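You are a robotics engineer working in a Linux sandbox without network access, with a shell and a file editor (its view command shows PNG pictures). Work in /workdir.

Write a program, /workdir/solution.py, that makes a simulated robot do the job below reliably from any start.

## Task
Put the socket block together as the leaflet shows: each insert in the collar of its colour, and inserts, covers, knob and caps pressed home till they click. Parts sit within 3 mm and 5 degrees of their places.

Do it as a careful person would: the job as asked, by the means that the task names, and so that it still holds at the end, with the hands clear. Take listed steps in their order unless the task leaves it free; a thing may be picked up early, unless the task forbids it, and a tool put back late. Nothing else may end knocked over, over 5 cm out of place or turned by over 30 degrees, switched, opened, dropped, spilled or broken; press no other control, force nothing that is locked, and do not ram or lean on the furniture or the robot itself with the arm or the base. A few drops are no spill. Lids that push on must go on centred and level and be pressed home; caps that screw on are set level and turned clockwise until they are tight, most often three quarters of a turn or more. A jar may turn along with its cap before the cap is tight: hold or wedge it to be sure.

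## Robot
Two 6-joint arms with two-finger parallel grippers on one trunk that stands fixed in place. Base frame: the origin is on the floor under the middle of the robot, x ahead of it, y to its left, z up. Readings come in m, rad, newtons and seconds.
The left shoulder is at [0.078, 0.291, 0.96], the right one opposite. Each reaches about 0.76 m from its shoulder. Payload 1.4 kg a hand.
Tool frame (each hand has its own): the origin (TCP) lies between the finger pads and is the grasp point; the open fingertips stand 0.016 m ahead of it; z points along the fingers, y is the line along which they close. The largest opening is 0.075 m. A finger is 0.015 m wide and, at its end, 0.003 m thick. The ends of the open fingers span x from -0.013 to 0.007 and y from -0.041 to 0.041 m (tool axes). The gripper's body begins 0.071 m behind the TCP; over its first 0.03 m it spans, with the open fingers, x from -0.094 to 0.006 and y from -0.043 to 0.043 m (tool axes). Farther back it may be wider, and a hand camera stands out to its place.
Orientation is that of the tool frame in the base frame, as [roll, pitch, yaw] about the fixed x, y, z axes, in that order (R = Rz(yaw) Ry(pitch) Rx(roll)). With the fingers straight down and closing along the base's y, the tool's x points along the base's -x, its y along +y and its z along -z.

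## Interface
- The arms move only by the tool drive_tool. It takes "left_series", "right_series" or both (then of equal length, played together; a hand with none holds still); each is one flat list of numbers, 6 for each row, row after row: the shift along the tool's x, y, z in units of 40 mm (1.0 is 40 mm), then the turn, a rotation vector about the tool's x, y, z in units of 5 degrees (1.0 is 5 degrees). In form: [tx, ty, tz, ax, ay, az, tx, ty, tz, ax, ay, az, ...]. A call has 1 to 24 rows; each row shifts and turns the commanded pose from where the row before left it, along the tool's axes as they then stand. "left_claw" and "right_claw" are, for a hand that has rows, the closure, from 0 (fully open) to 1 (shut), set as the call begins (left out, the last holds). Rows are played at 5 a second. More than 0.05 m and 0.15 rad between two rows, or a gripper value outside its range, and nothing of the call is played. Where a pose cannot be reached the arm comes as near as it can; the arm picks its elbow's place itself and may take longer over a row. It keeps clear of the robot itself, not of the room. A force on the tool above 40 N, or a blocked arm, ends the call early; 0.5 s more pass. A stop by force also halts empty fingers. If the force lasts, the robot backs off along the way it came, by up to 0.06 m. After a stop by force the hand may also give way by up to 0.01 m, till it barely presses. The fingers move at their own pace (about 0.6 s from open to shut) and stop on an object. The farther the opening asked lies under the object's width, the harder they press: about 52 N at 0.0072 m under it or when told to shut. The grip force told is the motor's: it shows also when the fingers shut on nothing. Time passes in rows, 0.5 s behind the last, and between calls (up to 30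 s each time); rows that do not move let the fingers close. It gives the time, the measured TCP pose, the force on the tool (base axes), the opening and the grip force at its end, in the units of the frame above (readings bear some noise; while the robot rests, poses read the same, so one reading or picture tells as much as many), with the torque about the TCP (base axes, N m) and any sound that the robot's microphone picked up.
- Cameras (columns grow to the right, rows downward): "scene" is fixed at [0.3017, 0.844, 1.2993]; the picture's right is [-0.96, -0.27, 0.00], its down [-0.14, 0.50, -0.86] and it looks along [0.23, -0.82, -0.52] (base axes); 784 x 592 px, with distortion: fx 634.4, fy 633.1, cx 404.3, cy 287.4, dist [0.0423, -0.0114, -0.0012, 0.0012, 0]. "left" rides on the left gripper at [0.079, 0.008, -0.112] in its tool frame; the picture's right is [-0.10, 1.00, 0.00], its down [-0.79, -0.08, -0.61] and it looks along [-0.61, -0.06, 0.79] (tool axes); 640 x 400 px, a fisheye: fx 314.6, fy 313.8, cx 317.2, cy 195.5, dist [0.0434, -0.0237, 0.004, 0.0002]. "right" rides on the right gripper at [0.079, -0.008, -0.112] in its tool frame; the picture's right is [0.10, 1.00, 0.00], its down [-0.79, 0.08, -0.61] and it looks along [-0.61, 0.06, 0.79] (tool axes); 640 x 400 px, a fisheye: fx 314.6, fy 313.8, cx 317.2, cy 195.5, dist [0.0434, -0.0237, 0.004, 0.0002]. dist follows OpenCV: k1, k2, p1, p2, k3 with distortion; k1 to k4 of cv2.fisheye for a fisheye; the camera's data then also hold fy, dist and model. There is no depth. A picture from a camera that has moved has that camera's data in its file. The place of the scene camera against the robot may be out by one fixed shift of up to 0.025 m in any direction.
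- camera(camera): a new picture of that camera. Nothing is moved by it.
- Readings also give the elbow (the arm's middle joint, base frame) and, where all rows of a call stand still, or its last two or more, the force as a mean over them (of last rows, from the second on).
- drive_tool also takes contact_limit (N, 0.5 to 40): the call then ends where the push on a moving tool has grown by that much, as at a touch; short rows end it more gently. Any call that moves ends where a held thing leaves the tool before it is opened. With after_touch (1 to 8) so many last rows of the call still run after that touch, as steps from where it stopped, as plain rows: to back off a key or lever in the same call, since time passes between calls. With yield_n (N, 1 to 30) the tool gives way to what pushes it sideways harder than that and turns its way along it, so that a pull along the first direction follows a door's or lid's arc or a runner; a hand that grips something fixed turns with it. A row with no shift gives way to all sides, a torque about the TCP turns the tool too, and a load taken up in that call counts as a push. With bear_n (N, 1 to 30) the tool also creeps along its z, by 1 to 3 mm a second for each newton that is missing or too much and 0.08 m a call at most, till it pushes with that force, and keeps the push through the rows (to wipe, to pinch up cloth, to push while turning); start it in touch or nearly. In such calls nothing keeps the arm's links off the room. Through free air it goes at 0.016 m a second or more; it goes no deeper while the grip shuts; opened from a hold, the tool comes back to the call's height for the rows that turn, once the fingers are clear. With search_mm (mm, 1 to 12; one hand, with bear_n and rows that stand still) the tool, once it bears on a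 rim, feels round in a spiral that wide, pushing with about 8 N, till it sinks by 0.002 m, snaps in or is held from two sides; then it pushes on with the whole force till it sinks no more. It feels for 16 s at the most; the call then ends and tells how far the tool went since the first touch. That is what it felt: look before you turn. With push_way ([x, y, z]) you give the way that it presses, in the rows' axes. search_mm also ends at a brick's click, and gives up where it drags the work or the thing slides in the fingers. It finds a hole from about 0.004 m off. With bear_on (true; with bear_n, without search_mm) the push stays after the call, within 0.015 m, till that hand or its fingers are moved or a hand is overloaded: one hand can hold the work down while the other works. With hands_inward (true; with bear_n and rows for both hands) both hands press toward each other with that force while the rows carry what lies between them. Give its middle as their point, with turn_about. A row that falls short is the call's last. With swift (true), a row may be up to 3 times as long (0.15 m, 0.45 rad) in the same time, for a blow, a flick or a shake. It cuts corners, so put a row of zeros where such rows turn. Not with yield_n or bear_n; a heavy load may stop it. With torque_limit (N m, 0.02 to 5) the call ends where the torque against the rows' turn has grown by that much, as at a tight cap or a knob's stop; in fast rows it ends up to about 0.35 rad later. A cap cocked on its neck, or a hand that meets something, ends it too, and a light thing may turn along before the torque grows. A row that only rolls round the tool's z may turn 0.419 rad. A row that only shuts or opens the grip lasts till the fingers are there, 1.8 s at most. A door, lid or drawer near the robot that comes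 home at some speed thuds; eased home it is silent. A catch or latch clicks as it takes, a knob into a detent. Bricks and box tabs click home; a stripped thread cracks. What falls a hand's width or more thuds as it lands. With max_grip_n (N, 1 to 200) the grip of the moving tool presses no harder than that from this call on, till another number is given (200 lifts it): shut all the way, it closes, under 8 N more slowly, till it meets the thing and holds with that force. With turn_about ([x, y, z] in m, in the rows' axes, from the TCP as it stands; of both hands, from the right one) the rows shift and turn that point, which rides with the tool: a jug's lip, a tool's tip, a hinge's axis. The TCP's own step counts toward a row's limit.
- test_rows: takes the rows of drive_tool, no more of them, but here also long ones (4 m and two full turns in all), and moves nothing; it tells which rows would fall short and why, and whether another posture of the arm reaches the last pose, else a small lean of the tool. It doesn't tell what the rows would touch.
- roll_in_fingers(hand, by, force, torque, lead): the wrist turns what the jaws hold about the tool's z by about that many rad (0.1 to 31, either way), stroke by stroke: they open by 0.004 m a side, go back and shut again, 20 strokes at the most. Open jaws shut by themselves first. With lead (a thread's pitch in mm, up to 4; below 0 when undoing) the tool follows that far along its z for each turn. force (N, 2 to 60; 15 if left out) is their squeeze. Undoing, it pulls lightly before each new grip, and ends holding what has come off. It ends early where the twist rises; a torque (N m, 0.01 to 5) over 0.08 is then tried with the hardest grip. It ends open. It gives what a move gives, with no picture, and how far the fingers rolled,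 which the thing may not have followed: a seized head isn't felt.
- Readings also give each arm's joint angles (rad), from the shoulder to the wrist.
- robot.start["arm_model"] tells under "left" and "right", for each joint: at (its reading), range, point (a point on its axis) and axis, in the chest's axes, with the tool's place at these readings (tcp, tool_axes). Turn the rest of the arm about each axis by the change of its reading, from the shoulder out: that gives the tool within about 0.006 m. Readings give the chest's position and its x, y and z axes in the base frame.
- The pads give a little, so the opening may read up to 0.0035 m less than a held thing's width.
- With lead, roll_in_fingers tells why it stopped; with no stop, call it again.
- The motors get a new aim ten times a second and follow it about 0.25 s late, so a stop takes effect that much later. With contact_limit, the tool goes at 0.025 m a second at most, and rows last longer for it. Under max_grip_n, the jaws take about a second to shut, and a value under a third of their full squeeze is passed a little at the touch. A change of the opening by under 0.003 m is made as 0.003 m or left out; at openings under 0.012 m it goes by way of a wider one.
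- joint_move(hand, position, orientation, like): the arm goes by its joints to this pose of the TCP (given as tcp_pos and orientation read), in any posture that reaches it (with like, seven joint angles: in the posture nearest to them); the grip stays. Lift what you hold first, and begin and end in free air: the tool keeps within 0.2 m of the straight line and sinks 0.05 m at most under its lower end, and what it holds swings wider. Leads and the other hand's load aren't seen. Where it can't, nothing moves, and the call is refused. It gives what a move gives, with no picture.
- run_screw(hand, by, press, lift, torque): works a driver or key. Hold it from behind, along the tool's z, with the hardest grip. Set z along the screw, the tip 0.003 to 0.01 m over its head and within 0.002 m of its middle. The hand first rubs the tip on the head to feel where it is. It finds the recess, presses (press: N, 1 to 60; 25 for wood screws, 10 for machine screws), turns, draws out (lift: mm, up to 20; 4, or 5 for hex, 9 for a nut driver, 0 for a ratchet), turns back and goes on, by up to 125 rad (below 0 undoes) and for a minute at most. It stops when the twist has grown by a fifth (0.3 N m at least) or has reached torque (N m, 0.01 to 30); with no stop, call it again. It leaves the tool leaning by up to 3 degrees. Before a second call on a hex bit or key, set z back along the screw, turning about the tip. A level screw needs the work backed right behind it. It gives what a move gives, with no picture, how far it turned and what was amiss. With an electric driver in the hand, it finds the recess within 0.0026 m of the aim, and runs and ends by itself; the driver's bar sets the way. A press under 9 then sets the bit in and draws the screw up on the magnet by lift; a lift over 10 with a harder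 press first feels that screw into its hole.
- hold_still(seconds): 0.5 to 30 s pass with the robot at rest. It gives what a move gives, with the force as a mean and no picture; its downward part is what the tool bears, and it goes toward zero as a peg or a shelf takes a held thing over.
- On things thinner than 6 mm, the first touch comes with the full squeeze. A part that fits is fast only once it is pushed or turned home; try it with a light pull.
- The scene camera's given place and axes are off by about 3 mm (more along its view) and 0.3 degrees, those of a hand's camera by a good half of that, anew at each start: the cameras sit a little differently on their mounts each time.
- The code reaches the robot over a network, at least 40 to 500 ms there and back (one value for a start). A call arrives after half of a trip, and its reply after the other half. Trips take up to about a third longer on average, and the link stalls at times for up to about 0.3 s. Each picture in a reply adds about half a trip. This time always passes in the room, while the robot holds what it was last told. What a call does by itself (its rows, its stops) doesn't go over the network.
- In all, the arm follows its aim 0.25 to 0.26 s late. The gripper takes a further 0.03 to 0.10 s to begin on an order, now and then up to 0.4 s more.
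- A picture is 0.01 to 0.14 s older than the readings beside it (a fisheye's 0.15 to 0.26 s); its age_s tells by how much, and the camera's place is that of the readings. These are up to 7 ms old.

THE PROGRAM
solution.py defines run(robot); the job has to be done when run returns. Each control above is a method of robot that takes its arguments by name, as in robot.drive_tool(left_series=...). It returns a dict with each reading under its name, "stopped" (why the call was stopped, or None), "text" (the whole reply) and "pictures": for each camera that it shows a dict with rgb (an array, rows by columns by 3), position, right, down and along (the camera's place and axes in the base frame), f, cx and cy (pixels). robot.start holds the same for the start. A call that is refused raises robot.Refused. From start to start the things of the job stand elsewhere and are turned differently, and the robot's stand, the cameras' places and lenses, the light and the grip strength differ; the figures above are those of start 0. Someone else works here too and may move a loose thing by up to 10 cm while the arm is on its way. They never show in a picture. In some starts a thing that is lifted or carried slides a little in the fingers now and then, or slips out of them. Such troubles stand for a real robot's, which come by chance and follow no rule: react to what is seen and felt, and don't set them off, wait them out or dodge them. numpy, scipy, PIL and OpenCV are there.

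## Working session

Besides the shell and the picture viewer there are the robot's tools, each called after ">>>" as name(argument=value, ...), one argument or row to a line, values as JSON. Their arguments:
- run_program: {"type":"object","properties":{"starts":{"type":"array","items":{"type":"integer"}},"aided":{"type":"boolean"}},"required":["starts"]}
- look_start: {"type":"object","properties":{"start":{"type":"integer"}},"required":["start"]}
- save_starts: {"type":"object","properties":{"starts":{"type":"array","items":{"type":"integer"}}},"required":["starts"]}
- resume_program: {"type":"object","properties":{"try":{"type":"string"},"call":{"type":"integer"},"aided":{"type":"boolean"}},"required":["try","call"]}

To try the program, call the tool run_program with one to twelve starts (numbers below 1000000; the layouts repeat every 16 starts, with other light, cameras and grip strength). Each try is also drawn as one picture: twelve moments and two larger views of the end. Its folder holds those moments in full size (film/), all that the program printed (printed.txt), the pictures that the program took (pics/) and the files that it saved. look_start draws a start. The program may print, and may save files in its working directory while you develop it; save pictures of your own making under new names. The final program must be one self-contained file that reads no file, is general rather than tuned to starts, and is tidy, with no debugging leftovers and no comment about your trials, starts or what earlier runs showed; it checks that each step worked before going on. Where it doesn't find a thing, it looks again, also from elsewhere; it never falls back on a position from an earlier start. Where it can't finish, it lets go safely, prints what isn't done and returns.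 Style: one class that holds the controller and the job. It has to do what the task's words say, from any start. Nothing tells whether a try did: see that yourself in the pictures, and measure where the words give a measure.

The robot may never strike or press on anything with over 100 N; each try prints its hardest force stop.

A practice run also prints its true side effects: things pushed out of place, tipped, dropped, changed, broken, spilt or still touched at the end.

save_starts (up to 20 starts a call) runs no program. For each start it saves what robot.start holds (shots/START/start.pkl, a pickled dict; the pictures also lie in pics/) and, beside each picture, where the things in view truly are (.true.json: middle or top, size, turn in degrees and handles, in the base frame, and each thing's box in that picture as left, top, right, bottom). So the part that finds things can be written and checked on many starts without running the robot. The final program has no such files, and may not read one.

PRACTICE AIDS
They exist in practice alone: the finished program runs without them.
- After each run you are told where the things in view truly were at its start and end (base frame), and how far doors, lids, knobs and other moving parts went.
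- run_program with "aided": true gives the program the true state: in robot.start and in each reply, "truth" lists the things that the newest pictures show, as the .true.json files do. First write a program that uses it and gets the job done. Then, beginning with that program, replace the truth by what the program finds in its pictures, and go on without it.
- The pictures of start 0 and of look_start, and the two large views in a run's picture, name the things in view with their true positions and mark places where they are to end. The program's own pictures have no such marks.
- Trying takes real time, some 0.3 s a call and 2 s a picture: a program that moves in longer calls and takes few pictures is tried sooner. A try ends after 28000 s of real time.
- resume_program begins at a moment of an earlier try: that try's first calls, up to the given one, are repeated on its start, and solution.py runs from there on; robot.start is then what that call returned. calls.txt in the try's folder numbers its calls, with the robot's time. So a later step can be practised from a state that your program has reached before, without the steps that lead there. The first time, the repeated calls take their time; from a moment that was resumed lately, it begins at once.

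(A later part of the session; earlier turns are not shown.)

```bash
cd /workdir && cat src/p70_work.py
```

```text
    # ------------------------------------------------------------ planning

    def crates(self, skip=None):
        """All that stands on the table, as obstacles."""
        out = [crate(thing.pose, (low + high) / 2, (high - low) / 2)
               for thing, count in ((self.board, None), (self.box, 2)) for low, high in thing.shape.extents[:count]]
        for part in self.parts:
            if part.done:
                proud = part.shape.points[part.shape.points[:, 2] + part.seat[2, 3] > COLLAR_TOP * MM]
                half = np.r_[proud.max(0)[:2], part.press[0] / 2]
                out.append(crate(self.box.pose @ part.seat, half[2] * EZ, half))
            elif part.pose is not None and part is not skip:
                out.append(crate(part.pose, part.shape.middle, part.shape.half))
        return out

    def free_seats(self, part):
        return [seat for seat in part.seats if not any(other.done and np.allclose(other.seat, seat) for other in self.parts)]

    def seat_of(self, part, p, leeway=0.0):
        """The seat that a part at this pose is well into, if any."""
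        for seat in self.free_seats(part):
            off = inv(self.box.pose @ seat) @ p
            square = part.round or abs(off[0, 0]) > np.cos(6 * DEG)
            log('   seat off', off[:3, 3] * 1000, np.degrees(rotvec(off))) if np.linalg.norm(off[:3, 3]) < 0.05 else 0  #D
            if (square and off[2, 2] > np.cos(part.joint.askew) and np.linalg.norm(off[:2, 3]) < (7 if part.round else 3.5) * MM
                    and -5 * MM < off[2, 3] < part.joint.entry - 0.5 * part.joint.depth + leeway):
                return seat
        return None

    def staging_poses(self, part):
        """Ways to lay a part on bare spots of the board, where it can be taken anew."""
        local = np.stack(np.meshgrid(np.arange(-0.24, 0.25, 0.01), np.arange(-0.13, 0.14, 0.01), [BOARD_THICK]), -1).reshape(-1, 3)
        spots, radius = carry(self.board.pose, local), np.linalg.norm(part.shape.half[:2])
        room = np.min([outside(spots + 0.008 * EZ, other) for other in self.crates(part)[1:]], axis=0) - radius
        room = np.minimum(room, 2 * ((self.board.shape.half - np.abs(local))[:, :2].min(1) - radius))
        chosen = set()
        for wish in ((0.38, 0), (0.34, 0.1), (0.34, -0.1), (0.44, 0.2), (0.44, -0.2), (0.38, -0.32)):
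            k = np.argmax(np.minimum(room, 0.035) - 0.12 * np.linalg.norm(spots[:, :2] - wish, axis=1))
            chosen |= {k} if room[k] > 3 * MM else set()
        poses = [resting(part.shape, spin(EZ, yaw) @ rest, spots[k]) for k in chosen for rest in part.rests
                 for yaw in range(0, 1 if part.round and rest[2, 2] ** 2 > 0.5 else 180, 30)]
        return poses + [part.taken_from] * (not poses and part.taken_from is not None)

    def prospects(self, part, staged, slack):
        """Where a part may be carried: for each goal its seat (if it is one), the pose, and the cost of going on from
        there; and for each arm and grip the least cost of getting the part into a seat."""
        crates, seats = self.crates(part), self.free_seats(part)
        goals = [self.box.pose @ seat @ pose((0, 0, part.joint.entry - part.joint.depth)) for seat in seats]
        direct = ahead = grip_costs(self.arms, part, goals, crates, part.joint.spare, slack, part.grips.fitting)[0].min(0)
        stages, onward = self.staging_poses(part) if staged else [], []
        if stages:
            put = grip_costs(self.arms, part, stages, crates, WIDE, slack)[0]
            for _ in range(3):
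                onward = (put + ahead).min(1) + 1
                ahead = np.minimum(direct, (put + onward[:, None]).min(0))
        return list(zip(seats + [None] * len(stages), goals + stages, np.r_[np.zeros(len(seats)), onward])), ahead

    def choose_grip(self, part):
        """The arm and grip that begin the best way to a seat, be it straight there or by laying the part down between.
        Where there is none, makes do with less room."""
        for staged, slack, enough in ((False, 0, 1.8), (True, 0, 99), (True, 2 * MM, 99), (True, 4 * MM, 99)):
            take, turns = grip_costs(self.arms, part, [part.pose], self.crates(part), WIDE, slack)
            costs = take[0] + self.prospects(part, staged, slack)[1]
            way = costs.argmin()
            if costs[way] < enough:
                log('plan', part.name, round(take.min(), 2), round(take[0, way], 2), round(costs[way], 2), slack)  #D
                a, g = divmod(way, len(part.grips.tool))
                arm = self.arms[a]
                arm.slack = slack
                return arm, part.turns[turns[0, way]] @ part.grips.tool[g], part.grips.width[g], part.grips.fitting[g]
        raise RuntimeError("no grip takes it to its place")

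    def choose_goal(self, arm, part):
        """The seat, or else the place to lay it down, that is best for a part as it is held."""
        for staged in (False, True):
            seats, goals, onward = zip(*self.prospects(part, staged, arm.slack)[0])
            tools = (np.array(goals)[:, None] @ inv_each(arm.hold @ part.turns)).reshape(-1, 4, 4)
            costs = np.zeros((len(goals), len(part.turns))) + np.minimum(onward, 50)[:, None]
            for spare, which in ((part.joint.spare, [seat is not None for seat in seats]), (WIDE, [seat is None for seat in seats])):
                rows = np.repeat(which, len(part.turns))
                costs.ravel()[rows] += hand_costs(arm, tools[rows], self.crates(part), arm.width, spare, arm.slack + 2 * MM)
            costs[[seat is not None and not arm.fitting for seat in seats]] = np.inf
            if costs.min() < 1.6:
                break
        k, turn = np.unravel_index(costs.argmin(), costs.shape)
        log('   goal', 'stage' if seats[k] is None else 'seat', round(costs.min(), 2), goals[k][:3, 3] * 1000)  #D
        if np.isinf(costs.min()):
            return None, part.taken_from
        arm.hold = arm.hold @ part.turns[turn]
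        return seats[k], goals[k]

    # ------------------------------------------------------------ taking and laying down

    def pick(self, part):
        arm, take, width, fitting = self.choose_grip(part)
        opening, up = min(width + WIDE + 2 * MM, FULL_OPENING), way_up(part.pose @ take)
        log('   arm', arm.name, 'width', width, 'lean', round(np.degrees(np.arccos(-(part.pose @ take)[2, 2]))), 'fitting', fitting)  #D
        self.travel(arm, moved(part.pose @ take, 0.04 * up), opening)
        self.see_part(self.look(arm), part, 1.2)
        self.land(arm, moved(part.pose @ take, 0.018 * up))
        self.see_part(self.look(arm), part, 0.4)
        sag = arm.sag
        for slack in (1, 1.2, 1.4, 1.7, 2, 2.5, 3):
            miss = self.land(arm, part.pose @ take, up)
            log('   land', miss * 1000)  #D
            if np.linalg.norm(miss / [2, 2, 1.2]) < slack * MM:
                break
            if slack == 3 or miss[2] < -7 * MM:
                arm.sag, arm.blocked = sag, arm.blocked + [part.pose @ take]
                self.rise(arm, 0.04 * up)
                raise RuntimeError("the fingers do not get round it")
        self.play(arm, [], opening=0, rest=4)
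        log('   closed', round(arm.opening * 1000, 1), width * 1000)  #D
        if not -5.5 * MM < arm.opening - width < 2 * MM:
            self.play(arm, [], opening=opening, rest=3)
            self.rise(arm, 0.04 * up)
            raise RuntimeError("the fingers missed it")
        arm.part, arm.hold, arm.width, arm.fitting = part, inv(take), width, fitting
        part.taken_from, part.pose = part.pose, None
        self.rise(arm, 0.045 * EZ)
        arm.fitting &= self.see_held(self.look(arm))

    def release(self, arm, spare):
        self.ease(arm, arm.q + arm.sag, 2)
        part, arm.part = arm.part, None
        part.pose = arm.tool @ arm.hold
        self.play(arm, [], opening=arm.width + spare, rest=3)
        self.rise(arm, 0.035 * way_up(arm.tool))

    def lay_down(self, arm, goal):
        """Lowers the held part till it is borne, and lets go."""
        self.travel(arm, moved(goal @ inv(arm.hold), 0.025 * EZ))
        self.see_held(self.look(arm))
        for depth in np.arange(0, 0.021, 0.004):
            if self.land(arm, moved(goal @ inv(arm.hold), -depth * EZ), free=False)[2] < -4 * MM:
                break
        self.release(arm, WIDE)

    # ------------------------------------------------------------ fitting

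    def work_in(self, arm, part, seat, attempt):
        """Sets the part on its rim and wiggles it in. One with a lip dips that in first and slides it against the rim.

        Each new attempt comes from the other side, a little askew, and wiggles for longer.
        """
        joint, side, rows = part.joint, (-1) ** attempt, 34 + 14 * min(attempt, 2)
        mouth = self.box.pose @ seat @ pose((0, 0, joint.entry)) @ spin(EZ, side * (0, 1, 1, 0)[attempt])
        signs = np.array([side, 1])
        corner, back = np.r_[signs * joint.lip, 0], np.r_[-signs * joint.offset, 0]
        tilt, dip = np.array([-joint.slope[1], side * joint.slope[0], 0]), -3 * MM * EZ

        def tool_at(turn, shift):
            return mouth @ pose(corner + shift, rot(turn)) @ pose(-corner) @ inv(arm.hold)

        def bearing(tool, down, aside=0):
            return self.bearing(arm, tool, mouth[:3, :3] @ (aside - down * EZ), mouth[:3, 3])

        def tell():  #D
            p = inv(mouth) @ arm.tool @ arm.hold; log('      at', p[:3, 3] * 1000, np.degrees(rotvec(p)))  #D
        self.land(arm, tool_at(tilt, back + dip), mouth[:3, 2], free=False)
        tell()  #D
        self.ease(arm, bearing(tool_at(tilt, back + dip), 2.5), 2)
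        if joint.lip.any():
            for turn, down, aside in ((tilt, 3, 2.5), (tilt * EX, 3.5, 2), (0 * tilt, 4, 1.5)):
                self.ease(arm, bearing(tool_at(turn, dip), down, -aside * unit(back)), 4)
        tell()  #D
        sizes = np.interp(range(rows), (0, 4, rows - 8, rows - 1), (0, 0.6, 1 + 0.15 * attempt, 0))
        self.play(arm, [bearing(mouth @ pose(dip) @ spin(EZ, 2 * size * np.sin(0.4 * np.pi * k)) @ inv(arm.hold), 4,
                                3.5 * size * rot(EZ * side * k * np.pi / 4) @ EX) for k, size in enumerate(sizes)], free=False)
        tell()  #D

    def box_screens(self):
        return placed(self.box.shape.solids, self.box.pose, -0.5 * MM)

    def fit_in(self, arm, part, seat):
        """Sets the held part into its seat, and lets go once the picture shows that it is in."""
        def above(height):
            return self.box.pose @ seat @ pose((0, 0, part.joint.entry + height)) @ inv(arm.hold)

        self.travel(arm, above(0.03))
        view = self.look(arm)
        self.see_held(view)
        self.see_box(view)
        for attempt in range(2 if len(part.looks) > len(part.turns) else 4):
            if np.isinf(hand_costs(arm, above(-part.joint.depth)[None], self.crates(part), arm.width, 0, arm.slack + 4 * MM)[0]):
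                raise RuntimeError("it has shifted in the fingers")
            self.land(arm, above(0.016))
            view = self.look(arm)
            self.see_held(view)
            self.see_box(view)
            self.work_in(arm, part, seat, attempt)
            view = self.look(arm)
            self.see_box(view)
            shows = self.see_held(view, self.box_screens())
            if shows and self.seat_of(part, arm.tool @ arm.hold, part.joint.leeway) is not None or self.clicks > part.clicks:
                part.seat = seat
                return self.release(arm, part.joint.spare + 0.5 * MM)
            if part.round:
                self.gauge(view, self.box.pose @ seat @ pose((0, 0, part.joint.entry)))
            self.rise(arm, 0.025 * EZ)
        if len(part.looks) > len(part.turns):
            arm.hold = arm.hold @ part.looks[1]
        arm.fitting = len(part.looks) > len(part.turns) and part.misses % 3 < 2
        part.misses += 1
        raise RuntimeError("it would not go in")

    def come_over(self, part, seat):
        """Brings the fingertips that can best press a seated part over it. Gives the arm and its pose on the box."""
        height, opening = part.press
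        ways = np.array([seat @ pose((0, 0, height + 3 * MM), hand_turn(heading, lean)) @ pose(-TIP)
                         for heading in (0, 90, 180, 270) for lean in range(10, 61, 5)])
        for slack in (0, 2 * MM, 5 * MM):
            costs = np.array([hand_costs(arm, self.box.pose @ ways, self.crates(part), opening, 0, slack) + 0.3 * arm.parked
                              for arm in self.arms])
            if np.isfinite(costs.min()):
                a, k = np.unravel_index(costs.argmin(), costs.shape)
                log('   press', self.arms[a].name, k, round(costs.min(), 2))  #D
                self.travel(self.arms[a], moved(self.box.pose @ ways[k], 0.03 * EZ), opening)
                return self.arms[a], ways[k]
        raise RuntimeError("no hand can press it")

    def press_home(self, part):
        """Checks that the part sits in its seat, and presses it till it clicks."""
        seat, part.seat = part.seat, None
        arm, way = self.come_over(part, seat)
        if not self.sits_in(self.look(arm), part, seat, 0.33 if part.joint.clicks else 0.45) and self.clicks == part.clicks:
            raise RuntimeError("it does not sit in its place")
        if part.joint.clicks:
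            self.push(arm, part, self.box.pose @ way)
            if self.clicks == part.clicks:
                part.presses += 1
                raise RuntimeError("it did not click")
        part.seat = seat

    def mend(self):
        """If a catch has been heard to spring, presses the parts that lie open again till as many have clicked."""
        fast = [part for part in self.parts if part.done and part.joint.clicks]
        for k, part in reversed(list(enumerate(fast))):
            if self.pops == 0 or self.clicks - self.pops >= len(fast):
                break
            if not any(other.seat[0, 3] == part.seat[0, 3] and not other.round for other in fast[k + 1:]):
                log('MEND', part.name, self.clicks, self.pops)  #D
                arm, way = self.come_over(part, part.seat)
                self.see_box(self.look(arm))
                part.clicks = self.clicks
                self.push(arm, part, self.box.pose @ way)
        self.clicks, self.pops = len(fast), 0

    def push(self, arm, part, tool):
        """Pushes with the fingertips, harder and harder, till the part has clicked."""
        up, tip = self.box.pose[:3, 2], carry(tool, TIP[None])[0]
        self.land(arm, moved(tool, 0.004 * up))
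        for depth in (0.002, 0.005):
            self.land(arm, moved(tool, -depth * up), free=False)
        def tell(*a): log('      tip', *a, (carry(arm.tool, TIP[None])[0] - tip) @ self.box.pose[:3, :3] * 1000, self.clicks)  #D
        touch = self.bearing(arm, tool, -4 * up, tip)
        self.ease(arm, touch, 2)
        tell()  #D
        for force in (14, 20, 24, 28, 32, 36):
            push = self.bearing(arm, tool, -force * up, tip)
            played = self.play(arm, [touch + share * (push - touch) for share in (0.3, 0.6, 0.85, 1, 1, 1, 0.6, 0.3, 0)], free=False)
            tell(force)  #D
            if self.clicks > part.clicks or not played:
                break
        self.ease(arm, arm.q + arm.sag, 2)
        self.rise(arm, 0.035 * EZ)

    # ------------------------------------------------------------ the job

    def advance(self, part):
        """Does the next thing that a part needs, from whatever state it is in."""
        holder = next((arm for arm in self.arms if arm.part), None)
        if part.done:
            self.mend()
        elif holder:
            seat, goal = self.choose_goal(holder, part)
            self.lay_down(holder, goal) if seat is None else self.fit_in(holder, part, seat)
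        elif part.seat is not None:
            self.press_home(part)
            part.done, part.pose = True, None
            box = make_thing("box", self.box.pieces + shifted(part.pieces, part.seat[:3, 3]), 3)
            box.pose, self.box = self.box.pose, box
        else:
            self.locate(part)
            if part.seat is None or part.presses % 3 == 2:
                part.seat, part.presses = None, 0
                self.pick(part)

    def put_on(self, part):
        part.clicks, troubles = self.clicks, []
        log('PART', part.name, self.robot.n); self.robot.tag = part.name  #D
        for _ in range(40):
            try:
                self.advance(part)
            except RuntimeError as trouble:
                log('TROUBLE', trouble, self.robot.n)  #D
                troubles.append(trouble)
                if len(troubles) > 12:
                    raise
            checkpoint(self)  #D
            if part.done and not self.pops:
                return
        raise RuntimeError("it does not get to its place")

    def finish(self):
        """Lays down what is still held, and takes the hands away."""
        for arm in self.arms:
            try:
                if arm.part:
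                    arm.fitting = False
                    self.lay_down(arm, self.choose_goal(arm, arm.part)[1])
                self.park(arm)
            except (RuntimeError, self.robot.Refused) as trouble:
                print(f"The {arm.name} hand could not be cleared: {trouble}.")

    def run(self):
        try:
            self.get_bearings()
            checkpoint(self)  #D
            for part in self.parts:
                self.put_on(part)
        except (RuntimeError, LookupError, self.robot.Refused) as trouble:
            print(f"Stopped, as {trouble}. Not put on:", ", ".join(part.name for part in self.parts if not part.done))
        self.finish()
```

```bash
cd /workdir && cat src/p0_head.py src/p1_shape.py src/p1b_parts.py src/p2_view.py
```

```text
"""Puts the socket block together: inserts, frame, covers, knob and caps, in the leaflet's order."""
import itertools
from types import SimpleNamespace as Record

import cv2
import numpy as np
from scipy.optimize import least_squares
from scipy.sparse import csr_matrix
from scipy.spatial import ConvexHull
from scipy.spatial.transform import Rotation

MM = 0.001
DEG = np.pi / 180
EX, EY, EZ = np.eye(3)
HANDS = ("left", "right")


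# ---------------------------------------------------------------- poses (4 x 4 matrices)

def unit(v):
    return v / (np.linalg.norm(v, axis=-1, keepdims=True) + 1e-12)


def rot(vector):
    return cv2.Rodrigues(np.asarray(vector, float))[0]


def rotvec(matrix):
    return Rotation.from_matrix(matrix[:3, :3]).as_rotvec()


def pose(place=(0, 0, 0), turn=np.eye(3)):
    out = np.eye(4)
    out[:3, :3], out[:3, 3] = turn, place
    return out


def spin(axis, degrees):
    return pose(turn=rot(axis * degrees * DEG))


def inv(p):
    return pose(-p[:3, :3].T @ p[:3, 3], p[:3, :3].T)


def inv_each(poses):
    return np.linalg.inv(poses)


def carry(p, points):
    """The points, given in the frame of pose p (or of a stack of poses), in the outer frame."""
    return points @ np.swapaxes(p[..., :3, :3], -1, -2) + p[..., None, :3, 3]


def moved(p, shift):
    return pose(p[:3, 3] + shift, p[:3, :3])


def gap(a, b):
    """Distance and angle between two poses."""
    cosine = (np.sum(a[:3, :3] * b[:3, :3]) - 1) / 2
    return np.linalg.norm(a[:3, 3] - b[:3, 3]), np.arccos(np.clip(cosine, -1, 1))


def swing(a, b):
    """The smallest rotation that takes direction a to direction b."""
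    axis = np.cross(a, b)
    return rot(unit(axis) * np.arctan2(np.linalg.norm(axis), a @ b))


# ---------------------------------------------------------------- shapes (drawn in mm)

PLAIN, RED, BLUE, DARK, WHITE, BRASS, GREY, BROWN = range(8)
# The way in RGB in which each paint stands out from what is around it.
TONES = np.array([[0, 0, 0], [.82, -.55, -.27], [-.75, 0, .75], [-.58, -.58, -.58], [0, 0, 0],
                  [.5, .3, -.8], [0, 0, 0], [.7, 0, -.7]], np.float32)


def oblong(length, width, z, x=0.0, y=0.0, corner=0.0):
    """Outline of a level rectangle, anticlockwise, with its corners rounded."""
    points = []
    for k, (sx, sy) in enumerate([(1, 1), (-1, 1), (-1, -1), (1, -1)]):
        for a in np.pi / 2 * (k + (np.linspace(0, 1, 3) if corner else np.zeros(1))):
            points.append([x + sx * (length / 2 - corner) + corner * np.cos(a),
                           y + sy * (width / 2 - corner) + corner * np.sin(a), z])
    return np.array(points) * MM


def circle(diameter, z, x=0.0, y=0.0, sides=24):
    a = np.arange(sides) * 2 * np.pi / sides
    radius = diameter / 2 / np.cos(np.pi / sides) ** 0.7
    return np.c_[x + radius * np.cos(a), y + radius * np.sin(a), np.full(sides, z)] * MM


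def hull_planes(*outlines):
    """The convex solid round the points, as rows (normal, offset) that are negative inside."""
    return np.unique(np.round(ConvexHull(np.vstack(outlines)).equations, 5), axis=0)


def edge(a, b, face1, face2, paint, outward=None):
    return "edge", np.r_[a, b, face1, face2, unit(face1 + face2) if outward is None else outward, paint]


def dots(points, face, paint):
    return [("spot", np.r_[p, face, paint]) for p in points]


def solid(*outlines):
    return [("solid", np.vstack(outlines))]


def walls(outlines, paint, foot=-EZ, crown=EZ, hole=False):
    """The edges of the walls through a stack of outlines. `foot` and `crown` are the faces that they end at, if any."""
    normals = [unit(np.cross(np.roll(low, -1, 0) - low, high - low)) * (-1 if hole else 1)
               for low, high in zip(outlines, outlines[1:])]
    out = []
    for i in range(len(outlines[0])):
        j = (i + 1) % len(outlines[0])
        faces = [foot] + [normal[i] for normal in normals] + [crown]
        out += [edge(outline[i], outline[j], under, over, paint)
                for outline, under, over in zip(outlines, faces, faces[1:]) if under is not None and over is not None]
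        out += [edge(low[j], high[j], normal[i], normal[j], paint)
                for low, high, normal in zip(outlines, outlines[1:], normals)
                if not hole and np.linalg.norm(high[j] - low[j]) > 4.5 * MM]
    return out


def block(outlines, paint, foot=-EZ, crown=EZ):
    """A convex solid through a stack of outlines, with spots of its paint on the ends and on the tallest wall."""
    out = solid(*outlines) + walls(outlines, paint, foot, crown)
    for outline, face in [(outlines[-1], EZ)] + [(outlines[0], -EZ)] * int(foot is not None and foot[2] < 0):
        corners = outline[len(outline) // 8::len(outline) // 4]
        ring = np.vstack([corners, (corners + np.roll(corners, 1, 0)) / 2]) - outline.mean(0)
        out += dots(outline.mean(0) + 0.8 * ring, face, paint)
    low, high = max(zip(outlines, outlines[1:]), key=lambda pair: pair[1][0, 2] - pair[0][0, 2])
    middle = (low + high) / 2
    for i, (a, b) in enumerate(zip(middle, np.roll(middle, -1, 0))):
        shares = (0.2, 0.5, 0.8) if np.linalg.norm(b - a) > 10 * MM else (0.5,) * (i % 2 == 0 and len(low) > 12)
        out += dots([a + s * (b - a) for s in shares], unit(np.cross(b - a, high[i] - low[i])), paint)
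    return out


def bevelled(length, width, low, high, under=0.0, over=0.0, corner=0.0):
    """The outlines of a slab, or of a disc if no width is given, with its lower and upper rims bevelled."""
    levels = [(under, low)] * int(under > 0) + [(0, low + under), (0, high - over)] + [(over, high)] * int(over > 0)
    if width is None:
        return [circle(length - 2 * cut, z, sides=24 if length > 10 else 12) for cut, z in levels]
    return [oblong(length - 2 * cut, width - 2 * cut, z, corner=corner and max(corner - cut, 0.2)) for cut, z in levels]


def mark(outline, face, paint):
    """A patch of paint, or a hole, on a face."""
    out = []
    for a, b in zip(outline, np.roll(outline, -1, 0)):
        side = unit(np.cross(b - a, face))
        out.append(edge(a, b, face, face, paint, side * np.sign(side @ (a - outline.mean(0)))))
    return out


def shifted(pieces, shift):
    moves = {"edge": np.r_[shift, shift, np.zeros(10)], "spot": np.r_[shift, np.zeros(4)], "solid": shift}
    return [(kind, data + moves[kind]) for kind, data in pieces]


def make_shape(step, pieces):
    """A rigid thing as edge samples to match (`step` mm apart), spots of known paint and convex solids."""
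    rows = []
    for line in (data for kind, data in pieces if kind == "edge"):
        a, b = line[:3], line[3:6]
        count = max(1, int(round(np.linalg.norm(b - a) / (step * MM))))
        rows += [np.r_[a + (k + 0.5) / count * (b - a), unit(b - a), line[6:]] for k in range(count)]
    rows = np.array(rows)
    spots = np.array([data for kind, data in pieces if kind == "spot" and data[6] == rows[0, 15]])
    solids = [data for kind, data in pieces if kind == "solid"]
    at, along, face1, face2, outward = np.split(rows[:, :15], 5, axis=1)
    bend = np.sum(face1 * face2, 1)
    low, high = np.vstack(solids).min(0), np.vstack(solids).max(0)
    return Record(at=at, along=along, face1=face1, face2=face2, outward=outward, paint=rows[:, 15].astype(int),
                  flat=bend > 0.9999, sharp=bend < 0.75, spot_at=spots[:, :3], spot_face=spots[:, 3:6],
                  solids=[hull_planes(s) for s in solids], bounds=np.c_[np.vstack([np.eye(3), -np.eye(3)]), np.r_[-high, low]],
                  extents=[(s.min(0), s.max(0)) for s in solids], points=np.vstack(solids), middle=(low + high) / 2, half=(high - low) / 2)


PITCH, HOLE_X, BOX_TOP, COLLAR_TOP = 71.0, 129.0, 47.0, 51.0
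COLLAR_PAINTS = (RED, DARK, BLUE)


def box_pieces(length=289.4, width=88.0, top=BOX_TOP, collar=51.7, inner=(46.5, 40.7), hole=18.0, flange=8.1,
               label=(45.8, 11.6, 33.8), hole_x=HOLE_X):
    out = block(bevelled(length, width, flange, top, corner=6), GREY, None) + block(bevelled(320, 104, 0, flange), GREY, None)
    for x, paint in zip((-PITCH, 0, PITCH), COLLAR_PAINTS):
        outer = [oblong(collar, collar, z, x) for z in (top, COLLAR_TOP)]
        out += solid(*outer) + walls(outer, paint, EZ)
        out += walls([oblong(*inner, z, x) for z in (top, COLLAR_TOP)], PLAIN, None, hole=True)
        out += mark(oblong(label[0], label[1], -width / 2, x, label[2])[:, [0, 2, 1]], -EY, paint)
    return out + [p for x in (-hole_x, hole_x) for p in mark(circle(hole, top, x, sides=12), EZ, DARK)]


def board_pieces():
    out = block(bevelled(500, 280, 0, 12), BROWN, None)
    for y in (-92, -23.5, 47.5, 116):
        out += solid(*[oblong(60, 8, z, -208, y) for z in (12, 22)])
    for y in (-25, 45):
        out += solid(*[circle(26, z, 215, y, 12) for z in (12, 23)])
    return out


def insert_pieces(paint, body=(46.0, 40.0, 31.0), head=(38.0, 30.0), under=1.5, over=1.75, pad=(6.2, 10.2, 10.0), top=43.0):
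    out = block(bevelled(*body[:2], 0, body[2], under), paint) + block(bevelled(*head, body[2], top, 0, over), paint, EZ)
    return out + [p for x in (-pad[2], pad[2]) for p in mark(oblong(*pad[:2], top, x), EZ, BRASS)]


def frame_pieces(window=53.0, low=0.6, high=6.4):
    out = walls(bevelled(222, 80, low, high, corner=5), WHITE)
    for x in (-PITCH, 0, PITCH):
        out += walls([oblong(window, window, z, x) for z in (low, high)], WHITE, hole=True)
    bars = [(218, 13.5, 0, y) for y in (-33.25, 33.25)] + [(18, 53, x, 0) for x in (-35.5, 35.5)]
    for length, width, x, y in bars + [(13.5, 53, x, 0) for x in (-104.25, 104.25)]:
        out += solid(oblong(length, width, low, x, y), oblong(length, width, high, x, y))
        for z, face in ((low, -EZ), (high, EZ)):
            out += dots(np.array([[x + k * (length - 13) / 2, y + k * (width - 13) / 2, z] for k in (-.8, 0, .8)]) * MM,
                        face, WHITE)
    return out


def cover_base(height, crown=None):
    """A cover's rounded lower part, with the recess for an insert's head in its underside."""
    return block(bevelled(56, 56, 0, height, corner=2.6), WHITE, crown=crown) + mark(oblong(38.6, 30.6, 0), -EZ, DARK)


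def switch_cover_pieces():
    return cover_base(8) + block(bevelled(56, 56, 8, 16, 0, 1.5), WHITE, None) + mark(oblong(14, 4, 16), EZ, RED)


def socket_cover_pieces(height=20.5, floor=10.4):
    out = [p for p in cover_base(height, EZ) if p[0] != "solid"] + solid(*bevelled(56, 56, 0, floor, corner=2.6))
    for length, width, x, y in [(54, 8.5, 0, -23.7), (54, 8.5, 0, 23.7), (8.5, 54, -23.7, 0), (8.5, 54, 23.7, 0)]:
        out += solid(oblong(length, width, floor, x, y), oblong(length, width, height, x, y))
    out += mark(circle(38.5, height), EZ, PLAIN)
    return out + [p for x in (-9.5, 9.5) for p in mark(circle(4.5, floor, x, sides=8), EZ, DARK)]


def timer_cover_pieces(height=14.1):
    out = cover_base(8) + block(bevelled(56, 56, 8, height), WHITE, None)
    out += block(bevelled(5.7, None, height, 24, 0, 1.2), BRASS, EZ)
    return out + [p for k in range(12) for p in mark(carry(spin(EZ, 30 * k), oblong(4.6, 1.9, height, 21)), EZ, BLUE)]


def knob_pieces(diameter=27.25, height=16.45, over=0.0, hole=8.0):
    return block(bevelled(diameter, None, 0, height, 0, over), BLUE) + mark(circle(hole, 0, sides=12), -EZ, DARK)


def cap_pieces(head=23.9, stem=17.6, neck=10.0, height=22.0, under=1.5, over=2.0):
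    return block(bevelled(head, None, neck, height, 0, over), DARK) + block(bevelled(stem, None, 0, neck, under), DARK)


# ---------------------------------------------------------------- matching shapes in a hand camera's picture

def ray_hits(solids, points, eye, grow=0.0):
    """Whether a solid lies between each point and the eye, and whether one lies behind the point."""
    starts, runs = (p.reshape(-1, 3).T.astype(np.float32) for p in (points, eye - points))
    before, behind = np.zeros((2, starts.shape[1]), bool)
    for planes in solids:
        planes = planes.astype(np.float32)
        slope = planes[:, :3] @ runs
        slope[np.abs(slope) < 1e-9] = 1e-9
        cut = (np.float32(grow) - planes[:, 3:] - planes[:, :3] @ starts) / slope
        far = np.copysign(np.float32(1e9), slope)
        enter, leave = np.minimum(cut, -far).max(0), np.maximum(cut, -far).min(0)
        before |= np.maximum(enter, 0) < np.minimum(leave, 1)
        behind |= enter < np.minimum(leave, 0)
    return before.reshape(points.shape[:-1]), behind.reshape(points.shape[:-1])


def placed(solids, p, grow=0.0):
    """Convex solids carried into the outer frame by pose p."""
    return [(planes - [0, 0, 0, grow]) @ inv(p) for planes in solids]


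def camera_pose(picture):
    axes = np.array([picture[k] for k in ("right", "down", "along")], float).T
    return pose(picture["position"], Rotation.from_matrix(axes).as_matrix())


def make_view(picture, **facts):
    raw = picture["rgb"].astype(np.float32)
    fine = cv2.GaussianBlur(raw, (0, 0), 0.8)
    return Record(rgb=picture["rgb"], fine=fine, soft=cv2.GaussianBlur(raw, (0, 0), 1.5),
                  burnt=cv2.erode((fine.min(-1) > 244).astype(np.float32), np.ones((5, 5))),
                  dist=np.array(picture["dist"], float), level=float(np.median(fine[:200])) + 4,
                  focal=np.array([picture["f"], picture["fy"]]), centre=np.array([picture["cx"], picture["cy"]]),
                  grain=max(0.5, 2.2 * float(np.median(np.abs(np.diff(fine[:150], axis=1))))), **facts)


def mount_view(view, camera, screens=()):
    """Gives a view the pose of its camera, and the solids that stand in its way."""
    view.eye, view.axes, view.screens = camera[:3, 3], camera[:3, :3], list(screens)
    return view


def bent(view, angle):
    k, square = view.dist, angle * angle
    return angle * (1 + square * (k[0] + square * (k[1] + square * (k[2] + square * k[3]))))


def pixels(view, points):
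    local = (points - view.eye) @ view.axes
    off = np.hypot(local[..., 0], local[..., 1]) + 1e-12
    angle = np.minimum(np.arctan2(off, local[..., 2]), 1.5)
    return local[..., :2] * (bent(view, angle) / off)[..., None] * view.focal + view.centre


def in_picture(view, where, margin=4):
    size = np.array(view.rgb.shape[1::-1])
    return ((where > margin) & (where < size - margin)).all(-1) & (np.linalg.norm(where - view.centre, axis=-1) < 345)


def sample(image, where):
    flat = where.reshape(-1, 2).astype(np.float32)
    grid = np.resize(flat, (len(flat) // 512 + 1, 512, 2))
    values = cv2.remap(image, grid, None, cv2.INTER_LINEAR, borderMode=cv2.BORDER_REPLICATE)
    values = values.reshape(grid.shape[0] * 512, -1)
    return values[:len(flat)].reshape(*where.shape[:-1], values.shape[1])


def turned(poses, h, vectors):
    return np.einsum("nij,nj->ni", poses[h, :3, :3], vectors)


def eye_in(view, poses):
    return np.einsum("hji,hj->hi", poses[:, :3, :3], view.eye - poses[:, :3, 3])


def showing_edges(view, shape, poses, screens=()):
    """The edge samples that show at each pose: pose index, sample index, and whether the paint ends there."""
    eye = eye_in(view, poses)
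    sight = unit(eye[:, None] - shape.at)
    one, two = np.sum(sight * shape.face1, -1), np.sum(sight * shape.face2, -1)
    border = (one > 0) != (two > 0)
    shows = border | shape.sharp & (np.minimum(one, two) > 0.1) | shape.flat & (one > 0.12)
    h, i = np.nonzero(shows & (np.abs(np.sum(sight * shape.along, -1)) < 0.97))
    hidden, backed = ray_hits(shape.solids, shape.at[i], eye[h], -0.25 * MM)
    points = turned(poses, h, shape.at[i]) + poses[h, :3, 3]
    hidden |= ray_hits(view.screens + list(screens), points, view.eye)[0]
    where = pixels(view, points)
    keep = ~hidden & in_picture(view, where) & (sample(view.burnt, where)[:, 0] < 0.5)
    painted = shape.flat[i] | border[h, i] & (~backed | (shape.paint[i] != shape.paint[0]))
    return h[keep], i[keep], painted[keep]


def match_edges(view, shape, poses, h, i, painted, reach):
    """Seeks each sample's edge up to `reach` pixels to its sides: how far off it is, and how sure."""
    points = turned(poses, h, shape.at[i]) + poses[h, :3, 3]
    along = turned(poses, h, shape.along[i])
    across = unit(np.cross(points - view.eye, along))
    across *= np.where(np.sum(across * turned(poses, h, shape.outward[i]), 1) < 0, -1, 1)[:, None]
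    here = pixels(view, points)
    way = (pixels(view, points + 0.1 * MM * across) - here) / (0.1 * MM)
    lag = 2 if reach > 4 else 4
    steps = np.arange(-reach - 1, reach + 1.01, 2 / lag)
    line = here[:, None] + steps[:, None] * unit(way)[:, None]
    if reach > 4:
        colour = sample(view.soft, line)
    else:
        side = unit(pixels(view, points + 0.1 * MM * along) - here)[:, None]
        colour = sum(sample(view.fine, line + k * side) for k in (-2, 0, 2)) / 3
    fall = colour[:, :-lag] - colour[:, lag:]
    agree = np.einsum("nsc,nc->ns", fall, TONES[shape.paint[i]] * painted[:, None])
    size = np.sqrt(np.einsum("nsc,nsc->ns", fall, fall))
    size = np.maximum(size + 1.5 * np.minimum(agree, 0), 0) + np.maximum(agree, 0)
    size /= 2 * view.grain + 0.04 * colour.mean((1, 2))[:, None]
    steps = steps[lag // 2 + 1:-lag // 2 - 1]
    left, mid, right = size[:, :-2], size[:, 1:-1], size[:, 2:]
    sure = np.where((mid >= left) & (mid > right), mid * mid / (mid * mid + 2.0), 0)
    sure *= (mid / (size.max(1, keepdims=True) + 1e-6)) ** 0.35
    best = np.arange(len(h)), np.argmax(sure * np.exp(-0.5 * (steps / (0.6 * reach)) ** 2), 1)
    between = (right[best] - left[best]) / (2 * mid[best] - left[best] - right[best] + 1e-6)
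    return points, across * np.linalg.norm(way, axis=1)[:, None], steps[best[1]] + np.clip(between, -1, 1) / lag, sure[best]


def matches(views, shape, poses, reach, screens):
    """For all edge samples that show: pose and sample index, paint flag, place, pixels per metre across, offset, trust."""
    showing = [(view, showing_edges(view, shape, poses, screens)) for view in views]
    found = [edges + match_edges(view, shape, poses, *edges, reach) for view, edges in showing if len(edges[0])]
    return [np.concatenate(column) for column in zip(*found)]


def ties(shift, turn):
    """Weights that hold a fit to a guess, from how far (m, rad; per axis) that may be out."""
    return np.diag(1 / np.r_[np.ones(3) * shift, np.ones(3) * turn] ** 2)


def fit(views, shape, poses, reaches=(8, 6, 4, 3, 2, 2), tie=ties(10 * MM, 15 * DEG), screens=(), anchor=None):
    """Moves each pose till the shape's edges lie on those of the picture; it is tied to the anchor, or else to its start."""
    poses = np.array(poses, float).reshape(-1, 4, 4)
    first = poses.copy() if anchor is None else np.broadcast_to(anchor, poses.shape)
    for reach in reaches:
        found = matches(views, shape, poses, reach, screens)
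        if not found:
            break
        h, _, _, points, across, off, sure = found
        pivots = carry(poses, shape.middle[None])[:, 0]
        rows = np.c_[across, np.cross(points - pivots[h], across)]
        drift = np.c_[pivots - carry(first, shape.middle[None])[:, 0],
                      Rotation.from_matrix(poses[:, :3, :3] @ np.swapaxes(first[:, :3, :3], 1, 2)).as_rotvec()]
        member = csr_matrix((np.ones(len(h)), (h, np.arange(len(h)))), shape=(len(poses), len(h)))
        step, spread = np.zeros((len(poses), 6)), 0.25 * reach
        for width in (3, 1.5, 1):
            rest = (off - np.sum(rows * step[h], 1)) / (width * spread)
            weighted = rows * (sure / (1 + rest ** 2) ** 2 / (2 * spread) ** 2)[:, None]
            normal = (member @ (weighted[:, :, None] * rows[:, None]).reshape(-1, 36)).reshape(-1, 6, 6) + tie
            step = np.linalg.solve(normal, (member @ (weighted * off[:, None]) - drift @ tie)[..., None])[..., 0]
        poses[:, :3, :3] = Rotation.from_rotvec(step[:, 3:]).as_matrix() @ poses[:, :3, :3]
        poses[:, :3, 3] = pivots + step[:, :3] - poses[:, :3, :3] @ shape.middle
    return poses


def support(views, shape, poses, screens=(), tight=1.0):
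    """For each pose, the share of its showing edges that the picture bears out, and how many show."""
    poses = np.array(poses, float).reshape(-1, 4, 4)
    found = matches(views, shape, poses, 3, screens)
    if not found:
        return np.zeros((2, len(poses)))
    h, i, painted, _, _, off, sure = found
    weight = np.where(painted, 1.0 + shape.flat[i], 0.5)
    total = np.bincount(h, weight, len(poses))
    borne = np.bincount(h, weight * sure * np.exp(-0.5 * (off / tight) ** 2), len(poses))
    return borne / (total + 2), total


def scatter(view, guess, count, spread):
    """A guess, and others like it that are out by some `spread` degrees as the camera sees them."""
    turns = Rotation.from_rotvec(np.random.default_rng(count).normal(0, spread * DEG, (count, 3))).as_matrix()
    return np.array([guess] + [pose(view.eye, turn) @ pose(-view.eye) @ guess for turn in turns])


def merit(view, shape, poses, screens=()):
    """For each pose, by how many edge samples the picture bears it out better than chance would."""
    shares, counts = support([view], shape, poses, screens)
    return counts * (shares - 0.3)


def best_fit(view, thing, guesses, tie=ties(15 * MM, 6 * DEG), screens=(), reaches=(12, 8, 6, 4, 3), anchor=None):
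    """The pose that the picture bears out best, starting from these guesses, and how well it does."""
    poses = fit([view], thing.rough, guesses, reaches, tie, screens, anchor)
    best = fit([view], thing.shape, poses[merit(view, thing.rough, poses, screens).argmax()], (3, 2, 2, 2), tie, screens, anchor)
    return best[0], support([view], thing.shape, best, screens)[0][0]
```

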